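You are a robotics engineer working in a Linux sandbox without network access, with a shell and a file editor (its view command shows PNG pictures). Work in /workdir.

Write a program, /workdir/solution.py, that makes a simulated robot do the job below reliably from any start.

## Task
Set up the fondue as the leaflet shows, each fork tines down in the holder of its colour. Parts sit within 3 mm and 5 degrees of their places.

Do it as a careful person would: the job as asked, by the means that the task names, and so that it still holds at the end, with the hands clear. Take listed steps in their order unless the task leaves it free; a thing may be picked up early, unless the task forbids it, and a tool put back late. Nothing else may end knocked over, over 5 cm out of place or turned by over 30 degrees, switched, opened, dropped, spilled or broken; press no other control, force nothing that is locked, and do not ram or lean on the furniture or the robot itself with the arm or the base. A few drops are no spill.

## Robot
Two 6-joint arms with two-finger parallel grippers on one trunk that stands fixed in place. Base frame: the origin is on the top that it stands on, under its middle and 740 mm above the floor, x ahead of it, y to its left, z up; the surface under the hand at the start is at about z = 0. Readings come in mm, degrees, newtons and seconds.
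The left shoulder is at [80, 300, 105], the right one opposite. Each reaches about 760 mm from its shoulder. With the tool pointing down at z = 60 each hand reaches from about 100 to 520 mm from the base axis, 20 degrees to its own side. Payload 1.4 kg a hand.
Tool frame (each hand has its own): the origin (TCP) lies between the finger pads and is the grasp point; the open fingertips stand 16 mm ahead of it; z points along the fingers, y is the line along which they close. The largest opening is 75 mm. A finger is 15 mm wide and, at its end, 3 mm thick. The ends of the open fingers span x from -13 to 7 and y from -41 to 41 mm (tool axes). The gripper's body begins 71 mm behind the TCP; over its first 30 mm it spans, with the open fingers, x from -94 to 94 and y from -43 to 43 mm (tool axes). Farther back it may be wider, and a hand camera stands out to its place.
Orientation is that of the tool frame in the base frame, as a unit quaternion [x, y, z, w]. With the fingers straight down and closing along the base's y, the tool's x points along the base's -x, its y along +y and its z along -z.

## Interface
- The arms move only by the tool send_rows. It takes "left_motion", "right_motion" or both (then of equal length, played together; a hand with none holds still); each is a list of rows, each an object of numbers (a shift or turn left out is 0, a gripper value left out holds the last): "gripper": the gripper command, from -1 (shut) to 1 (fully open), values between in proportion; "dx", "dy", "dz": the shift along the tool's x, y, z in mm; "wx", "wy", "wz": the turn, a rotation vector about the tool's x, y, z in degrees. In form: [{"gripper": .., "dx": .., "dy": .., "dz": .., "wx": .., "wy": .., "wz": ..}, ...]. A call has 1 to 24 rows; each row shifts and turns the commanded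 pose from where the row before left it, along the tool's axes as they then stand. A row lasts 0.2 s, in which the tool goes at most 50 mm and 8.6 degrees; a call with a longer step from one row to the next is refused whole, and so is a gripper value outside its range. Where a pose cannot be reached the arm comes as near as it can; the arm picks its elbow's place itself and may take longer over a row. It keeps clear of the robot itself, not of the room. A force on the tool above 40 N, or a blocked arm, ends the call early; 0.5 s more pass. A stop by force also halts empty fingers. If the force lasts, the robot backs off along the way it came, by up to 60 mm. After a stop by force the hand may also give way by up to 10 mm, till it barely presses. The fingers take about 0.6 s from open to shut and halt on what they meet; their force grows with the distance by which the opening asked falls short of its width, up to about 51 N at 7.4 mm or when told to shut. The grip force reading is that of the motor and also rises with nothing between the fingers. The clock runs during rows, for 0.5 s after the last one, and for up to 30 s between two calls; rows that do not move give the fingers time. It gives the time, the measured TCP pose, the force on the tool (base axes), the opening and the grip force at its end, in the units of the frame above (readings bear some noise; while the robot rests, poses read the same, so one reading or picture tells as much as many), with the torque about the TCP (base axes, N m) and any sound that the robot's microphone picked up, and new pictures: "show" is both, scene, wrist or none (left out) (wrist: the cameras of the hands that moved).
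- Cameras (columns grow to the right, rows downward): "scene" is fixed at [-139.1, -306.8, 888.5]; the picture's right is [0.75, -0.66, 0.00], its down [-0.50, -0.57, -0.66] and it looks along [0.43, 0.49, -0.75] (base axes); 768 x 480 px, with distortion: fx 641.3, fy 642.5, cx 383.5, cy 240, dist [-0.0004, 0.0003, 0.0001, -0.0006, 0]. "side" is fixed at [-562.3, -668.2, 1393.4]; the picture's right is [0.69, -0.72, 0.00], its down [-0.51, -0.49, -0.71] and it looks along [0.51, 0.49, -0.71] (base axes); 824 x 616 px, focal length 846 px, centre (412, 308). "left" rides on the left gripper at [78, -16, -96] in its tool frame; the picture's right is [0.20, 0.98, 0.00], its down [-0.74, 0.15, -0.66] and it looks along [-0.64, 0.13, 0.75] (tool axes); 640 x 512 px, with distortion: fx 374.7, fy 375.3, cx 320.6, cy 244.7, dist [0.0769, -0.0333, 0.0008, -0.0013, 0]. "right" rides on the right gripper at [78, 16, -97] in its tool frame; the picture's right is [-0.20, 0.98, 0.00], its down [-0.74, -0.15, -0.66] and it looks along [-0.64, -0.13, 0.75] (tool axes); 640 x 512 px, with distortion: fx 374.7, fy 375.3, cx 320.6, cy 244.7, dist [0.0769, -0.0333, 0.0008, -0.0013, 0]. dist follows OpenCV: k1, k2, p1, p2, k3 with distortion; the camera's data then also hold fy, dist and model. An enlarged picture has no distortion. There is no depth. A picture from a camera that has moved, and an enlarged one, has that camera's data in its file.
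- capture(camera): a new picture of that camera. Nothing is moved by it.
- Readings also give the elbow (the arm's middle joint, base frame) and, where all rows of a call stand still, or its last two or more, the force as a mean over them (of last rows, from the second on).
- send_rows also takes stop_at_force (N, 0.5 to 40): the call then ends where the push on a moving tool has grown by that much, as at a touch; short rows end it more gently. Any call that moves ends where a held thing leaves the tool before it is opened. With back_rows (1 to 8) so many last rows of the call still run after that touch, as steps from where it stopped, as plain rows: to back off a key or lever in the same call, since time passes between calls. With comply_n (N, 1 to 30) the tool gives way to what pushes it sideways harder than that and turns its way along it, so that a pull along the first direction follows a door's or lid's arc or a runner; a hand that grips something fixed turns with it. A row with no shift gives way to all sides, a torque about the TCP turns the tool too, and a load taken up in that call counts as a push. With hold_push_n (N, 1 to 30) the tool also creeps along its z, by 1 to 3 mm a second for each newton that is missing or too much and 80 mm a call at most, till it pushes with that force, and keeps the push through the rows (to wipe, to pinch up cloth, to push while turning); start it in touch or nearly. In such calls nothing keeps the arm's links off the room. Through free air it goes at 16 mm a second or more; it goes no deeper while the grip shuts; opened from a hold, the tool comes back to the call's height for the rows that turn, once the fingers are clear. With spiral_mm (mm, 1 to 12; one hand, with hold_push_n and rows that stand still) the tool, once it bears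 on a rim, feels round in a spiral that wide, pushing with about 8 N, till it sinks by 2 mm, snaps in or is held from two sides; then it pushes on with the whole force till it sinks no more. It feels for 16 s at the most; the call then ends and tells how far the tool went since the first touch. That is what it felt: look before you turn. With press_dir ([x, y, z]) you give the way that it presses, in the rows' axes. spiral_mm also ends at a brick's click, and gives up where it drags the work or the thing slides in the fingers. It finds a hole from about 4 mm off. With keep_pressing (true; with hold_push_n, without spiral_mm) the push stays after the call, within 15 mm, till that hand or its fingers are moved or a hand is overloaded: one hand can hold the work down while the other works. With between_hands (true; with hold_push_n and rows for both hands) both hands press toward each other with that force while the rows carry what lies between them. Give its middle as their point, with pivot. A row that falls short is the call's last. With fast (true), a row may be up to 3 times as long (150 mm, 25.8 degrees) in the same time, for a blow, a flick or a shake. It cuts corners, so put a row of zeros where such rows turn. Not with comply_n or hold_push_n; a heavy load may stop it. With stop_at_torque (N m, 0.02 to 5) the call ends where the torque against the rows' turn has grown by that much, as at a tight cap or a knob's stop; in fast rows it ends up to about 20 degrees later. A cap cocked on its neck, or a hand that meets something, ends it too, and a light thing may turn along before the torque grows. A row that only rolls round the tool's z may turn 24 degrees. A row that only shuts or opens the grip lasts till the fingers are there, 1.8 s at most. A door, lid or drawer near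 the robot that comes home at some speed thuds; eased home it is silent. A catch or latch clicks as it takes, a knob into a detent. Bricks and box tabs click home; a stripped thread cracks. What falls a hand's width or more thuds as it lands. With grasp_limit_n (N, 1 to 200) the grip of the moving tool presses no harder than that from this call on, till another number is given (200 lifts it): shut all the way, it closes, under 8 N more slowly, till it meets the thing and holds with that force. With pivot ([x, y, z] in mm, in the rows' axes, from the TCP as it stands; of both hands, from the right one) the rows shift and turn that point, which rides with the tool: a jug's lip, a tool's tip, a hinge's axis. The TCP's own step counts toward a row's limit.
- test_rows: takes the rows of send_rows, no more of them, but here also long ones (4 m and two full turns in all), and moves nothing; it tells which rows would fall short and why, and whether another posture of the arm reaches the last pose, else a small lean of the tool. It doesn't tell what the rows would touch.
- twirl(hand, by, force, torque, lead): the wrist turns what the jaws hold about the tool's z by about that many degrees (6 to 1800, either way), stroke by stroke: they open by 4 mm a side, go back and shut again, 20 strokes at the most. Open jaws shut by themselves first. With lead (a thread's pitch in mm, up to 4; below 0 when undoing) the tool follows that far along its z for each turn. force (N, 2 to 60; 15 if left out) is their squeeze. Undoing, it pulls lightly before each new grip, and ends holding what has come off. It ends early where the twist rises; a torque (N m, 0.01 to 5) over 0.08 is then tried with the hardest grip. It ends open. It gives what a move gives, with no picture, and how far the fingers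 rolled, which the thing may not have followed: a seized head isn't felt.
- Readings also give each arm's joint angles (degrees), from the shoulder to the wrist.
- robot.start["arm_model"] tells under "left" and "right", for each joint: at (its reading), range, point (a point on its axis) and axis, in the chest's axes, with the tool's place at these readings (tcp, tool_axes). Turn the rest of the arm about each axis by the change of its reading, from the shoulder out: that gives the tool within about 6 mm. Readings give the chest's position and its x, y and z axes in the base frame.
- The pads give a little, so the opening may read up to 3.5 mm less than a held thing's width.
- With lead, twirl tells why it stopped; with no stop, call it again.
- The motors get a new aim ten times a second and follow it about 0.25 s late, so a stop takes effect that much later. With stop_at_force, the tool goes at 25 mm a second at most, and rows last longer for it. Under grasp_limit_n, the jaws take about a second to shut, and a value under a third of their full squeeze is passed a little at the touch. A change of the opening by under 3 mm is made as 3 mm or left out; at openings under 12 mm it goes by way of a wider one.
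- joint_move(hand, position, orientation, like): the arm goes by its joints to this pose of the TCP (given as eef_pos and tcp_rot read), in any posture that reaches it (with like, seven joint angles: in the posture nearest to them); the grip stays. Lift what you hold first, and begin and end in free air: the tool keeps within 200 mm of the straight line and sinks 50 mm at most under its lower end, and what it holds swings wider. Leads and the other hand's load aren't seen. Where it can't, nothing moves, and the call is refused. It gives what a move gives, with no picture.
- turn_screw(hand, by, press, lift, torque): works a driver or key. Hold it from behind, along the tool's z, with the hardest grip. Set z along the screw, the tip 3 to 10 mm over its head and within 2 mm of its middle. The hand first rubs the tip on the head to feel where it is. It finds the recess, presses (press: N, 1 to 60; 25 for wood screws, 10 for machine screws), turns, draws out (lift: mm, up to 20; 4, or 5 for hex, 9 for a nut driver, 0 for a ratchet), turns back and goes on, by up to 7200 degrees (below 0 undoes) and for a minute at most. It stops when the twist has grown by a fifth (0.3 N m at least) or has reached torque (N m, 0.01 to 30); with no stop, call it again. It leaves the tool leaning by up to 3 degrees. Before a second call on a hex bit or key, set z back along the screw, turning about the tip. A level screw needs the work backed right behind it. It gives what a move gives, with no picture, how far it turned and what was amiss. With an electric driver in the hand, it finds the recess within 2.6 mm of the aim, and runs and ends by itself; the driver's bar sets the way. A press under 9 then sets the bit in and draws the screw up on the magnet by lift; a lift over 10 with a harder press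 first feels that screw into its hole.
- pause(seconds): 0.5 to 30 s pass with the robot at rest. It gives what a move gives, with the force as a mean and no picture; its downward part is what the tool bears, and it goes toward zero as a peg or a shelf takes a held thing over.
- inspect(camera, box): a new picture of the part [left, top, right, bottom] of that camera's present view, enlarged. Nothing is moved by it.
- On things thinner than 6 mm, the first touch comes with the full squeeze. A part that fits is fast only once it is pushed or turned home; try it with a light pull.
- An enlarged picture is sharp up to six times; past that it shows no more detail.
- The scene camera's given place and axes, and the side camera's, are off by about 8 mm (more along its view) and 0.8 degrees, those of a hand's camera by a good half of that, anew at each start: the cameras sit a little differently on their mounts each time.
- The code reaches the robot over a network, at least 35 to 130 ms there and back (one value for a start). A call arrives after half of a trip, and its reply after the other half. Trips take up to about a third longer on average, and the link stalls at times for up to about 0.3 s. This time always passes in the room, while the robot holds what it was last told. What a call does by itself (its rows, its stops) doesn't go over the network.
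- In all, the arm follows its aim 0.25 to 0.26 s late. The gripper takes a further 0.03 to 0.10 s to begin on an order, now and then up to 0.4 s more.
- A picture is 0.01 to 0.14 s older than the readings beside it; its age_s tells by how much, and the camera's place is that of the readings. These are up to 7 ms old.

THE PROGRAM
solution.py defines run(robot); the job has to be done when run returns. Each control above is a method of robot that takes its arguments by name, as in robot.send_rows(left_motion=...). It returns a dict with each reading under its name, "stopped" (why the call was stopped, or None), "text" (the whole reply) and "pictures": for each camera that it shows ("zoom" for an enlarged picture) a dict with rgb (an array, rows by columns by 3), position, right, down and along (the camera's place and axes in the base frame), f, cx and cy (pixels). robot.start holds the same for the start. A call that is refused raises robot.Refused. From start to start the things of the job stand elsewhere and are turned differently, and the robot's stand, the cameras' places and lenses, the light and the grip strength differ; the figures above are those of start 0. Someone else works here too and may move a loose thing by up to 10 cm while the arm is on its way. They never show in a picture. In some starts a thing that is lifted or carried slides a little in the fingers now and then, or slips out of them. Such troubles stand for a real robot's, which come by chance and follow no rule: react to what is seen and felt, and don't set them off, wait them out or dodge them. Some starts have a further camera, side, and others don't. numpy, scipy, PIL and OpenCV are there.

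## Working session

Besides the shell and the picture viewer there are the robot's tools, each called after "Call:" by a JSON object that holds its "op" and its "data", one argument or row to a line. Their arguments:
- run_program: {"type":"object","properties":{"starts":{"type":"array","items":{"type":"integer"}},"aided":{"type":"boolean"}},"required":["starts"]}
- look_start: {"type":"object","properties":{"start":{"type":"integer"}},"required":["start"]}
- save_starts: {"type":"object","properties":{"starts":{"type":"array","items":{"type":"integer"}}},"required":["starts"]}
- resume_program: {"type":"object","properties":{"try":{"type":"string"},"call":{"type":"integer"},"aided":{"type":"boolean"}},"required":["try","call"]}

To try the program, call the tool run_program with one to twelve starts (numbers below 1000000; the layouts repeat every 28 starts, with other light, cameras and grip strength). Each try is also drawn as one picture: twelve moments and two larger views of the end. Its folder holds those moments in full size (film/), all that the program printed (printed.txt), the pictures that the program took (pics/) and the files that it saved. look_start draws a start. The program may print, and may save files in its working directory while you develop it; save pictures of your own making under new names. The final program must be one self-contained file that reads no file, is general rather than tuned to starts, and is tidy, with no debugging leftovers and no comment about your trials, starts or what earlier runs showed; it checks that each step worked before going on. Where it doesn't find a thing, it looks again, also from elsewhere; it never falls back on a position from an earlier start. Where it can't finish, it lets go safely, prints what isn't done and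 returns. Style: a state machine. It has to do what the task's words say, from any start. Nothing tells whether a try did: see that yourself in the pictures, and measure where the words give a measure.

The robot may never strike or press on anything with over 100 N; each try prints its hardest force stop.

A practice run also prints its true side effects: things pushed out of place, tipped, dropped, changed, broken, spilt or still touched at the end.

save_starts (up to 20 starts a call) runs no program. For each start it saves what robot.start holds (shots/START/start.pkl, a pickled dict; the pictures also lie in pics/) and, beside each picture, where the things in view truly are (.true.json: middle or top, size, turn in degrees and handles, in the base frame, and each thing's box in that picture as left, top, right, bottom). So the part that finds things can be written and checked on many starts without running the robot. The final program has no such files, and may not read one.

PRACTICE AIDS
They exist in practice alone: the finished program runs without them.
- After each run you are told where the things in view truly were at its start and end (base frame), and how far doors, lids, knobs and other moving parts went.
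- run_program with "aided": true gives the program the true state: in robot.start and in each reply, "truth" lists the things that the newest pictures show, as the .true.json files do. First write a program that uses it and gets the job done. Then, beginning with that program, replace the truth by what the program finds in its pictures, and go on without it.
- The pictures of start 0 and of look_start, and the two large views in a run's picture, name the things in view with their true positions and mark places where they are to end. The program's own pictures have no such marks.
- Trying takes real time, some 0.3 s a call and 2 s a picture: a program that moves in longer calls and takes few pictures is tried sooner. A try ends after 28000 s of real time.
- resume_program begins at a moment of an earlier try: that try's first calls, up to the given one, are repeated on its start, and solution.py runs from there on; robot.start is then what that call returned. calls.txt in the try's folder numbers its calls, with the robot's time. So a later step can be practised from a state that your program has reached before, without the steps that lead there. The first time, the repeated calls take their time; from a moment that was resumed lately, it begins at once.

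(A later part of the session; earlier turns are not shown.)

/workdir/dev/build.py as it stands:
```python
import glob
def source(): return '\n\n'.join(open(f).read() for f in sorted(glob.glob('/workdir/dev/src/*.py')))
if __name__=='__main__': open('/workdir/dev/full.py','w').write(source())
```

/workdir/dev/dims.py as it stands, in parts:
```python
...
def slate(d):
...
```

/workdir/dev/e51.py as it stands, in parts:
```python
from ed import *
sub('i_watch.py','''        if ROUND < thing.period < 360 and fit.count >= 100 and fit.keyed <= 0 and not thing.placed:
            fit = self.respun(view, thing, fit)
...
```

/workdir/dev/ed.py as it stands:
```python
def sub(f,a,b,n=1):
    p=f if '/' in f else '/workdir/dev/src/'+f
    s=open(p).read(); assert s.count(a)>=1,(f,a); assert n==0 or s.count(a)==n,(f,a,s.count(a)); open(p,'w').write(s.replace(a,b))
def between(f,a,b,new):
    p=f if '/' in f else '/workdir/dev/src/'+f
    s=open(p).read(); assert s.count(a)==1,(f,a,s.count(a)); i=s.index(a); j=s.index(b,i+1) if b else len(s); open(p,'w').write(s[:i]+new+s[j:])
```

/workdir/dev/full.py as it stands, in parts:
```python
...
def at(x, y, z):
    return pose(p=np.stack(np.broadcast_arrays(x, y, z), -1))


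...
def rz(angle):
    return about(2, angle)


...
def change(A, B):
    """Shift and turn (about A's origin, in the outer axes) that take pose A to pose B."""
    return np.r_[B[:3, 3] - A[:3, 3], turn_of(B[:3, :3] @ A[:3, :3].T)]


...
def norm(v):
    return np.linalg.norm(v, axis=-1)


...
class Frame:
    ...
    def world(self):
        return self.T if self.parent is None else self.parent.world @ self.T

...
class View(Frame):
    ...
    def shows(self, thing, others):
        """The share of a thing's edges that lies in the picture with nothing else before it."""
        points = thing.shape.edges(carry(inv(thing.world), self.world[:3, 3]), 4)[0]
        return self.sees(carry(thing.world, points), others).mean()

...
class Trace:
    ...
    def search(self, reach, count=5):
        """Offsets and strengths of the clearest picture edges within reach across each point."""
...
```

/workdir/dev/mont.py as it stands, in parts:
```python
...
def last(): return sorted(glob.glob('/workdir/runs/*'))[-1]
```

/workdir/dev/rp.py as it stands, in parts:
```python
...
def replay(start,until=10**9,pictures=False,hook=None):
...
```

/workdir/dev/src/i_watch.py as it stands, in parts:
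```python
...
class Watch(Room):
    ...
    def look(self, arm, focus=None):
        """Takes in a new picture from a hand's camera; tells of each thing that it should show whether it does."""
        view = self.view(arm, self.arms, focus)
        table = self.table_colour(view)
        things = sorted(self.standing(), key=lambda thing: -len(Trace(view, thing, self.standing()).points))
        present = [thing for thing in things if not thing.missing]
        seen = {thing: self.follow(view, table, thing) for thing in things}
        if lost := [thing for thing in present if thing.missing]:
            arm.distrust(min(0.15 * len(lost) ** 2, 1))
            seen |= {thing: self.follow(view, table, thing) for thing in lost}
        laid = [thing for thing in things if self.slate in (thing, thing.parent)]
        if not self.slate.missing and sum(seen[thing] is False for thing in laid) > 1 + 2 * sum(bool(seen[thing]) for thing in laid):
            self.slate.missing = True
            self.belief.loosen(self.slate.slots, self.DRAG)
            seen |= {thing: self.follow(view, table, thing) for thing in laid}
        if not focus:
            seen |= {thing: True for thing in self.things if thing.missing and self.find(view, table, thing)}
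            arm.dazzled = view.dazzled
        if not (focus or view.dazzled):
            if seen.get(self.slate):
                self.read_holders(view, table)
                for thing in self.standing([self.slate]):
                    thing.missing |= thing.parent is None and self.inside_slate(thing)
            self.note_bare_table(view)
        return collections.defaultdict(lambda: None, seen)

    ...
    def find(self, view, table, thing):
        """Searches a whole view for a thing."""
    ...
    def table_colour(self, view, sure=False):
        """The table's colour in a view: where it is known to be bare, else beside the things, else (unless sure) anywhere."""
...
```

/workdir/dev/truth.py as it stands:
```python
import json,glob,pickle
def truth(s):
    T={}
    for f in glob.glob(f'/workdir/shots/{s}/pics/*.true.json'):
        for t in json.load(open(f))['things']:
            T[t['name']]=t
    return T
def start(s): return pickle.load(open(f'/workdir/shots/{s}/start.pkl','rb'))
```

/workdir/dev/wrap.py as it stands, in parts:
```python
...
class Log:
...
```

```bash
cd /workdir; grep -H "   moved" runs/0[12]*/log.txt | python -c "
import sys,re,numpy as np
for l in sys.stdin:
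    m=re.search(r'runs/(\S+)/log.txt: *(\d+) +(\d+) +moved (.*?) \[(.*?)\] -> \[(.*?)\]',l)
    if not m: continue
    a,b=[np.array(eval('['+x+']')) for x in (m[5],m[6])]
    d=np.linalg.norm((a-b)[:2])
    if d>25 and abs(a[2]-b[2])<3 and int(m[1][:3]) not in (18,): print(m[1],m[2],m[3],m[4],round(d),a,b)
" | head -60
```

```text
011_start46 1 2 leaflet 771 [682. 237. 133.] [ 444. -496.  133.]
011_start46 2 4 leaflet 771 [ 444. -496.  133.] [682. 237. 133.]
011_start46 3 6 leaflet 771 [682. 237. 133.] [ 444. -496.  133.]
011_start46 17 27 leaflet 771 [ 444. -496.  133.] [682. 237. 133.]
011_start46 18 28 leaflet 771 [682. 237. 133.] [ 444. -496.  133.]
011_start46 19 29 leaflet 771 [682. 237. 133.] [ 444. -496.  133.]
011_start61 1 2 leaflet 754 [612. 176. 133.] [ 394. -546.  133.]
011_start67 1 2 leaflet 770 [ 394. -496.  133.] [644. 232. 133.]
011_start67 2 4 leaflet 770 [644. 232. 133.] [ 394. -496.  133.]
011_start67 3 6 leaflet 770 [644. 232. 133.] [ 394. -496.  133.]
011_start67 4 7 leaflet 770 [644. 232. 133.] [ 394. -496.  133.]
011_start67 5 8 leaflet 770 [644. 232. 133.] [ 394. -496.  133.]
011_start67 6 10 leaflet 770 [644. 232. 133.] [ 394. -496.  133.]
011_start67 7 10 leaflet 770 [644. 232. 133.] [ 394. -496.  133.]
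011_start67 8 12 leaflet 770 [644. 232. 133.] [ 394. -496.  133.]
011_start67 9 13 leaflet 770 [644. 232. 133.] [ 394. -496.  133.]
011_start67 10 15 leaflet 770 [644. 232. 133.] [ 394. -496.  133.]
011_start67 11 16 leaflet 770 [644. 232. 133.] [ 394. -496.  133.]
011_start67 12 17 leaflet 770 [644. 232. 133.] [ 394. -496.  133.]
011_start67 13 18 leaflet 770 [644. 232. 133.] [ 394. -496.  133.]
011_start67 14 19 leaflet 770 [644. 232. 133.] [ 394. -496.  133.]
011_start67 15 21 leaflet 770 [644. 232. 133.] [ 394. -496.  133.]
011_start67 16 22 leaflet 770 [644. 232. 133.] [ 394. -496.  133.]
011_start67 17 27 leaflet 770 [644. 232. 133.] [ 394. -496.  133.]
011_start67 18 28 leaflet 770 [644. 232. 133.] [ 394. -496.  133.]
011_start67 19 29 leaflet 770 [644. 232. 133.] [ 394. -496.  133.]
012_start44 43 81 leaflet 769 [ 447. -496.  133.] [694. 232. 133.]
012_start44 211 355 leaflet 769 [694. 232. 133.] [ 447. -496.  133.]
012_start44 263 448 leaflet 769 [ 447. -496.  133.] [694. 232. 133.]
012_start46 1 2 leaflet 771 [682. 237. 133.] [ 444. -496.  133.]
012_start46 2 4 leaflet 771 [ 444. -496.  133.] [682. 237. 133.]
012_start46 3 6 leaflet 771 [682. 237. 133.] [ 444. -496.  133.]
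012_start46 17 27 leaflet 771 [ 444. -496.  133.] [682. 237. 133.]
012_start46 18 28 leaflet 771 [682. 237. 133.] [ 444. -496.  133.]
012_start46 19 29 leaflet 771 [682. 237. 133.] [ 444. -496.  133.]
012_start46 20 36 leaflet 771 [682. 237. 133.] [ 444. -496.  133.]
012_start46 22 45 leaflet 771 [ 444. -496.  133.] [682. 237. 133.]
012_start46 23 47 leaflet 771 [682. 237. 133.] [ 444. -496.  133.]
012_start46 24 48 leaflet 771 [682. 237. 133.] [ 444. -496.  133.]
012_start46 25 55 leaflet 771 [682. 237. 133.] [ 444. -496.  133.]
012_start46 44 102 leaflet 771 [ 444. -496.  133.] [682. 237. 133.]
012_start46 45 107 leaflet 771 [ 444. -496.  133.] [682. 237. 133.]
012_start46 46 110 leaflet 771 [682. 237. 133.] [ 444. -496.  133.]
012_start46 78 147 leaflet 771 [ 444. -496.  133.] [682. 237. 133.]
012_start46 79 148 leaflet 771 [682. 237. 133.] [ 444. -496.  133.]
012_start46 80 150 leaflet 771 [682. 237. 133.] [ 444. -496.  133.]
012_start46 81 151 leaflet 771 [682. 237. 133.] [ 444. -496.  133.]
012_start46 82 152 leaflet 771 [682. 237. 133.] [ 444. -496.  133.]
012_start46 83 153 leaflet 771 [682. 237. 133.] [ 444. -496.  133.]
012_start46 84 154 leaflet 771 [682. 237. 133.] [ 444. -496.  133.]
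012_start46 85 155 leaflet 771 [682. 237. 133.] [ 444. -496.  133.]
012_start46 86 156 leaflet 771 [682. 237. 133.] [ 444. -496.  133.]
012_start46 87 156 leaflet 771 [682. 237. 133.] [ 444. -496.  133.]
012_start46 88 157 leaflet 771 [682. 237. 133.] [ 444. -496.  133.]
012_start46 89 158 leaflet 771 [682. 237. 133.] [ 444. -496.  133.]
012_start46 90 159 leaflet 771 [682. 237. 133.] [ 444. -496.  133.]
012_start46 91 160 leaflet 771 [682. 237. 133.] [ 444. -496.  133.]
012_start46 92 161 leaflet 771 [682. 237. 133.] [ 444. -496.  133.]
012_start46 93 162 leaflet 771 [682. 237. 133.] [ 444. -496.  133.]
012_start46 94 164 leaflet 771 [682. 237. 133.] [ 444. -496.  133.]Traceback (most recent call last):
  File "<string>", line 8, in <module>
    if d>25 and abs(a[2]-b[2])<3 and int(m[1][:3]) not in (18,): print(m[1],m[2],m[3],m[4],round(d),a,b)
                                                                 ~~~~~^^^^^^^^^^^^^^^^^^^^^^^^^^^^^^^^^^
BrokenPipeError: [Errno 32] Broken pipe
```

```bash
cd /workdir; grep -H "   moved" runs/0[12]*/log.txt | grep -v leaflet | python -c "
import sys,re,numpy as np
for l in sys.stdin:
    m=re.search(r'runs/(\S+)/log.txt: *(\d+) +(\d+) +moved (.*?) \[(.*?)\] -> \[(.*?)\]',l)
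    if not m: continue
    a,b=[np.array(eval('['+x+']')) for x in (m[5],m[6])]
    d=np.linalg.norm((a-b)[:2])
    if d>25 and abs(a[2]-b[2])<3 and int(m[1][:3]) not in (18,): print(m[1],m[2],m[3],m[4],round(d),a,b)
" | head -40
```

```text
012_start53 114 199 pot stand 99 [517. 385.  36.] [453. 461.  36.]
015_start58 40 70 fondue burner 89 [348. 506.  16.] [269. 464.  16.]
015_start68 79 114 flame ring 59 [265. 453.   6.] [219. 416.   6.]
015_start71 782 986 fork rest 28 [405. -23.   6.] [393. -48.   6.]
015_start73 90 155 flame ring 59 [369. 490.   6.] [310. 497.   6.]
016_start101 117 200 pot stand 64 [527. 432.  36.] [480. 476.  36.]
016_start88 176 245 fondue pot 55 [602. -53.  28.] [548. -42.  28.]
016_start97 86 126 pot stand 159 [458. 430.  36.] [348. 545.  36.]
020_start304 38 73 fondue burner 58 [264. 372.  16.] [235. 422.  16.]
020_start310 212 328 splash guard 77 [ 511. -191.   12.] [ 434. -190.   12.]
020_start326 199 295 splash guard 62 [ 522. -188.   12.] [ 489. -135.   12.]
023_start376 124 220 white fondue fork 75 [241.  18.   6.] [316.  10.   6.]
028_start372 48 91 fondue slate 68 [286. 222.  34.] [219. 209.  34.]
```

```bash
cd /workdir/dev; python - <<'E'
from ed import sub
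sub('i_watch.py','''        if not self.slate.missing and sum(seen[thing] is False for thing in laid) > 1 + 2 * sum(bool(seen[thing]) for thing in laid):
''','''        gone, there = (sum(seen[thing] is verdict for thing in laid) for verdict in (False, True))
        if gone > 1 + 2 * there and not (self.slate.missing or view.dazzled):
''')
E
python build.py
cat > sf.py <<'E'
"""sf.py RUN: is the loaded slate found again in the wide views of a run, if it is believed 80 mm elsewhere?"""
import sys,copy
from rp import *
res=[]; last=[-100]
def hook(job,arm,focus,v,R):
    view=job.lastview; S=job.slate
    riders=[t for t in job.things if t.parent is S]
    if focus or not riders or not v[S] or arm.held or Log.n-last[0]<12: return
    if view.shows(S,[])<0.8: return
    last[0]=Log.n
    T=S.T.copy(); saved=(job.belief.__dict__.copy(),{t:t.T.copy() for t in job.things})
    learn,loosen=job.belief.learn,job.belief.loosen; got=[]
    job.belief.learn=lambda fit:got.append(fit); job.belief.loosen=lambda *a:None
    S.T=at(60,-50,0)@T@rz(8); S.missing=True
    ok=job.find(view,job.table_colour(view),S)
    print(Log.n,len(riders),'riders','d %.0f'%norm(view.world[:3,3]-T[:3,3]),ok,change(T,S.T) if ok else '',flush=True)
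    S.T=T; S.missing=False; del job.belief.learn,job.belief.loosen
replay(sys.argv[1],hook=hook)
E
export OMP_NUM_THREADS=1 OPENBLAS_NUM_THREADS=1
ls ../runs/020_*/rec.pkl | head -12
(timeout 550 python sf.py /workdir/runs/020_start304 > /tmp/sf1.txt 2>&1 &) ; timeout 550 python sf.py /workdir/runs/020_start310 > /tmp/sf2.txt 2>&1; sleep 5; cat /tmp/sf1.txt; echo; cat /tmp/sf2.txt
```

```text
Traceback (most recent call last):
  File "/workdir/dev/sf.py", line 18, in <module>
    replay(sys.argv[1],hook=hook)
    ~~~~~~^^^^^^^^^^^^^^^^^^^^^^^
  File "/workdir/dev/rp.py", line 13, in replay
    recs=items(d+'/rec.pkl'); first=unpack(next(recs))
                                           ~~~~^^^^^^
  File "/workdir/dev/rp.py", line 6, in items
    f=open(path,'rb')
FileNotFoundError: [Errno 2] No such file or directory: '/workdir/runs/020_start304/rec.pkl'

Traceback (most recent call last):
  File "/workdir/dev/sf.py", line 18, in <module>
    replay(sys.argv[1],hook=hook)
    ~~~~~~^^^^^^^^^^^^^^^^^^^^^^^
  File "/workdir/dev/rp.py", line 13, in replay
    recs=items(d+'/rec.pkl'); first=unpack(next(recs))
                                           ~~~~^^^^^^
  File "/workdir/dev/rp.py", line 6, in items
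    f=open(path,'rb')
FileNotFoundError: [Errno 2] No such file or directory: '/workdir/runs/020_start310/rec.pkl'ls: cannot access '../runs/020_*/rec.pkl': No such file or directory
```

```bash
cd /workdir; ls -la runs/*/rec.pkl | awk '{print $5,$9}' | tail -45; df -h /workdir | tail -1
```

```text
5481722 runs/011_start44/rec.pkl
5096616 runs/011_start46/rec.pkl
5431731 runs/011_start51/rec.pkl
5358271 runs/011_start53/rec.pkl
5292277 runs/011_start54/rec.pkl
5245811 runs/011_start57/rec.pkl
5227319 runs/011_start59/rec.pkl
5592145 runs/011_start60/rec.pkl
5630270 runs/011_start61/rec.pkl
5779788 runs/011_start63/rec.pkl
5485602 runs/011_start66/rec.pkl
4766117 runs/011_start67/rec.pkl
10021981 runs/012_start54/rec.pkl
24721899 runs/012_start67/rec.pkl
27653336 runs/014_start44/rec.pkl
30012323 runs/014_start57/rec.pkl
32720531 runs/014_start59/rec.pkl
30754148 runs/014_start66/rec.pkl
40202242 runs/016_start78/rec.pkl
32962999 runs/018_start107/rec.pkl
37312165 runs/018_start109/rec.pkl
36491342 runs/023_start361/rec.pkl
29666814 runs/023_start372/rec.pkl
31576806 runs/023_start373/rec.pkl
26399419 runs/023_start375/rec.pkl
29578977 runs/023_start376/rec.pkl
28255665 runs/023_start377/rec.pkl
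31863354 runs/023_start378/rec.pkl
28922851 runs/024_start361/rec.pkl
28020058 runs/024_start372/rec.pkl
33594265 runs/024_start373/rec.pkl
29659795 runs/024_start376/rec.pkl
36885936 runs/028_start372/rec.pkl
33514338 runs/028_start374/rec.pkl
32007553 runs/028_start378/rec.pkl
40230635 runs/028_start392/rec.pkl
36835271 runs/030_start404/rec.pkl
43181124 runs/030_start430/rec.pkl
456842 runs/032_start438/rec.pkl
895199 runs/033_start438/rec.pkl
10630308 runs/034_start438/rec.pkl
17358558 runs/035_start438/rec.pkl
53599561 runs/036_start438/rec.pkl
/dev/vda        252G   13G   69G  16% /
```

```bash
cd /workdir/dev; export OMP_NUM_THREADS=1 OPENBLAS_NUM_THREADS=1
(timeout 550 python sf.py /workdir/runs/030_start404 > /tmp/sf1.txt 2>&1 &) ; timeout 550 python sf.py /workdir/runs/030_start430 > /tmp/sf2.txt 2>&1; sleep 15; cat /tmp/sf1.txt; echo; cat /tmp/sf2.txt
```

```text
(no output)
```

```bash
cd /workdir/dev; tail -3 /tmp/rp404/log.txt /tmp/rp430/log.txt | cut -c1-200; pgrep -af sf.py; grep -c look /tmp/rp404/log.txt; grep "look" /tmp/rp404/log.txt | grep -v " z[0-9]" | grep "slate" | cut -c1-120 | tail -20
```

```text
72
  75   124   look l gap 54.5 slate 55/0.98; burne 268/0.90 [ 1.6 -0.3  0.9 -0.1 -0.  -0.2]; err [-4.4  5.1  0.1] tilt 1.
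  78   129   look l gap 54.5 slate 436/0.84; burne 270/0.90 [-0.1  0.   0.   0.   0.  -0.1]; err [-2.2  4.3  0.3] tilt 0
  83   132   look l gap 54.5 slate 429/0.85; burne 268/0.87 [-0.  -0.   0.  -0.   0.   0.1]; err [-2.1  4.4  0.7] tilt 0
  89   137   look l gap 54.5 slate 401/0.86; burne 249/0.83 [-0.1 -0.   0.1 -0.  -0.1  0.5]; err [-2.2  3.5 -0.1] tilt 0
  94   144   look l gap 67.5 slate 477/0.85; burne 251/0.93 [-0.4 -0.  -0.1 -0.1 -0.  -0. ]; err [-2.8  3.5  0.7] tilt 0
 115   174   look l gap 55.0 slate 335/0.85; flame 205/0.95 [-0.2 -0.   0.1 -0.1  0.2 -0. ]; err [-1.8  4.5 -0.2] tilt 0
 131   203   look l gap 55.0 slate 328/0.86; flame 206/0.97 [ 0.1 -0.  -0.   0.1  0.3 -0. ]; err [-2.2  3.9  0.7] tilt 0
 139   210   look l gap 55.0 slate 330/0.84; flame 206/0.94 [ 0.1 -0.  -0.1  0.1  0.3 -0. ]; err [-2.9  4.2  0.7] tilt 0
 147   215   look l gap 55.0 slate 342/0.85; flame 205/0.93 [ 0.2 -0.  -0.1  0.   0.6 -0. ]; err [-2.3  4.3  0.4] tilt 0
 153   222   look l gap 68.0 slate 370/0.85; flame 212/0.91 [ 0.4 -1.   0.8  0.2  0.6 -0.2]; err [-2.1  4.2  0.4] tilt 0
 182   259   look l gap 26.3 slate 125/0.90; stand 296/0.95 [-0.1 -0.1  0.  -0.1  0.   0. ]; err [-3.   3.5 -0.5] tilt 0
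 187   263   look l gap 26.3 slate 150/0.91; stand 295/0.93 [ 0.1  0.  -0.1 -0.  -0.1 -0. ]; err [-3.3  4.2  0.4] tilt 0
 194   268   look l gap 26.3 slate 152/0.88; stand 271/0.93 [ 0.  0.  0.  0. -0.  0.]; err [-2.5  3.6 -0.6] tilt 0.3/0; 
 199   276   look l gap 38.4 slate 87/0.86; stand 250/0.94 [-0.1  0.7 -0.3 -0.2  0.3  0.1]; err [-2.4  3.8 -0.6] tilt 0.
 237   332   look r gap 4.9 !slate 12/1.00; pot 210/0.96 [-0.2 -0.3  0.3 -0.1  0.1  0. ]; err [-2.3  3.5 -0.2] tilt 1.4/
 254   345   look r gap 4.9 !slate 12/1.00; pot 212/0.95 [ 0.2  0.1 -0.6  0.1 -0.2  0. ]; err [-2.7  3.6  0.2] tilt 0.9/
 280   377   look r gap 4.9 !slate 11/1.00; pot 213/0.96 [-0.1 -0.1  0.2 -0.1  0.2  0. ]; err [-3.3  2.9  1. ] tilt 1.4/
 296   397   look r gap 4.9 !slate 15/1.00; pot 213/0.94 [ 0.2  0.2 -0.1  0.2 -0.  -0. ]; err [-3.   3.5  1.1] tilt 1.0/
 313   410   look r gap 4.9 slate 20/0.95; pot 212/0.96 [ 0.2  0.2 -0.1  0.1 -0.1 -0. ]; err [-2.8  3.6  0.5] tilt 0.3/0
 332   427   look r gap 4.9 !slate 19/0.95; pot 211/0.95 [ 0.2  0.1  0.4  0.2 -0.1 -0.1]; err [-2.1  3.  -0.6] tilt 0.4/tail: option used in invalid context -- 3
```

```bash
cd /workdir/dev; export OMP_NUM_THREADS=1 OPENBLAS_NUM_THREADS=1; python build.py; awk 'length>140' full.py; python -m pyflakes full.py 2>&1 | head; head -30 sim.py; (timeout 500 python sim.py 7 18 > /tmp/s1.txt 2>&1 &); timeout 500 python sim.py 24 3 > /tmp/s2.txt 2>&1; sleep 20; cut -c1-250 /tmp/s1.txt | tail; cut -c1-250 /tmp/s2.txt | tail
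```

```text
python3.13: No module named pyflakes
"""Kinematic dry run of the planner with true places."""
from rep import *
from truth import start
import sys,json,traceback
def extras(s,T):
    l=s%28; off={1:(0,200),10:(50,250),5:(-50,-50)}.get(l,(-50,0) if l in(7,8,11,13,14,19,20,22,23) else (0,0))
    wedge=Shape(hulls=[np.vstack([box((-210,-96,0),(210,96,2)),box((-210,20,263),(210,96,265))])])
    wedge2=Shape(hulls=[np.vstack([box((-210,-96,0),(210,96,2)),box((-210,20,263),(210,96,265))])])
    X={'mill':Frame(at(236+off[0],-406+off[1],0),shape=Shape(hulls=[box((-65,-67,0),(65,67,125)),box((-90,-14,100),(14,14,145))])),
       'cone':Frame(at(288+off[0],-286+off[1],0),shape=Shape([(0,0,0,17,0,33)])),
       'leafM':Frame(at(446+off[0],-496+off[1],0)@rz(-109),shape=wedge),
       'leafF':Frame(at(612,176,0)@rz(-94) if l==5 else at(694+off[0],232+off[1],0)@rz(-109),shape=wedge)}
    mid=np.mean([T[c+' fondue fork']['centre'] for c in COLOURS],0)
    X['rest']=Frame(at(mid[0],mid[1],0)@rz(T['blue fondue fork']['yaw'])@at(0,-10,0),shape=Shape(hulls=[box((-67,-60,0),(67,60,4)),box((-67,-52,0),(67,-44,12)),box((-67,34,0),(67,42,12))]))
    return X
class Fake:
    class Refused(Exception): pass
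    def __init__(s,st): s.start=st; s.r={k:v for k,v in st.items() if k!='pictures'}; s.r['stopped']=None; s.rows=0; s.calls=0; s.worst={}; s.cmd={}
    def send_rows(s,left_motion=None,right_motion=None,**o):
        J=s.job; arm=J.arms[left_motion is None]; n=arm.name; T=s.cmd.get(n,arm.read_pose(s.r)); qs=[]; s.calls+=1
        for r in left_motion or right_motion:
            d=np.array([r[k] for k in('dx','dy','dz','wx','wy','wz')]); assert norm(d[:3])<=50 and norm(d[3:])<=8.6,d
            T=T@pose(turn(d[3:]),d[:3]); s.rows+=1; qs.append(joint_angles(inv(arm.drawn_foot)@T)+arm.tool.errors(arm.tool.read))
            if 'gripper' in r:
                g=(r['gripper']+1)*37.5; s.r[n+'_finger_gap']=max(g,s.width) if g==0 else g
        s.cmd[n]=T; qc=joint_angles(inv(arm.drawn_foot)@T); T=arm.drawn_foot@link_poses(qc+arm.sag(qc))[6]
        s.r[n+'_eef_pos']=T[:3,3]; s.r[n+'_tcp_rot']=Rotation.from_matrix(T[:3,:3]).as_quat()
        qs=np.array(qs); poses=[arm.foot.world@T for T in link_poses(qs)]
        pts=np.vstack([J.finger_skin+np.outer(np.sign(J.finger_skin[:,1]+1e-9),(0,arm.gap/2,0)),arm.body_skin]+([carry(arm.held.T,arm.held.shape.surface)] if arm.held and arm.held.parent is arm.tool else []))
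        P=np.concatenate([carry(poses[6],pts)]+[carry(poses[i],J.link_skins[i]) for i in(1,2,3,4)],1)
The fondue is set up.
7 bur:L19 fla:L40 sta:L19 pot:L40 [0.97 1.2s] w26/346 spl:R19 (199,-99) spl:L30 lid:L40 blu:R10 >:L101 [13.40 0.9s] w61/325 yel:R11 [2.88 0.9s] w80/279 gre:R11 [2.27 0.9s] w82/262 whi:R11 [3.10 0.7s] w71/261 | 287 1765 120 34s route 13 max 2 [(1, 24)
The fondue is set up.
18 bur:L29 fla:L19 sta:L19 pot:L50 [0.48 1.5s] w68/246 spl:R19 (180,-39) spl:L40 lid:L40 blu:R10 >:L68 [16.59 0.9s] w44/339 yel:R10 >:L49 [16.09 1.0s] w44/275 gre:R20 >:L94 [15.10 0.9s] w51/290 whi:R10 >:L63 [14.69 0.8s] w56/291 | 326 2100 138 36s ro
The fondue is set up.
24 bur:L10 fla:L29 sta:L19 pot:R50 [0.43 1.3s] w65/264 spl:R29 (200,80) spl:L30 lid:L29 blu:R20 >:L60 [14.14 1.2s] w48/259 yel:R20 >:L76 [16.20 0.7s] w47/260 gre:R20 >:L89 [13.79 1.0s] w55/261 whi:R20 >:L61 [12.15 1.0s] w61/308 | 330 2109 136 38s rou
The fondue is set up.
3 bur:L19 fla:L19 sta:L19 pot:L50 [0.67 1.3s] w30/267 spl:R29 (199,120) spl:L30 lid:L40 blu:R12 [4.11 0.8s] w72/321 yel:R10 >:L68 [11.12 1.0s] w30/381 gre:R15 [3.22 0.8s] w71/266 whi:L18 (199,-44) whi:R16 [2.71 0.9s] w82/265 | 303 1796 126 30s route 
```

```bash
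cd /workdir/dev; cp -r src old/src_v17; cp full.py ../solution.py; python -c "import ast;ast.parse(open('../solution.py').read())"
```

```text
(no output)
```

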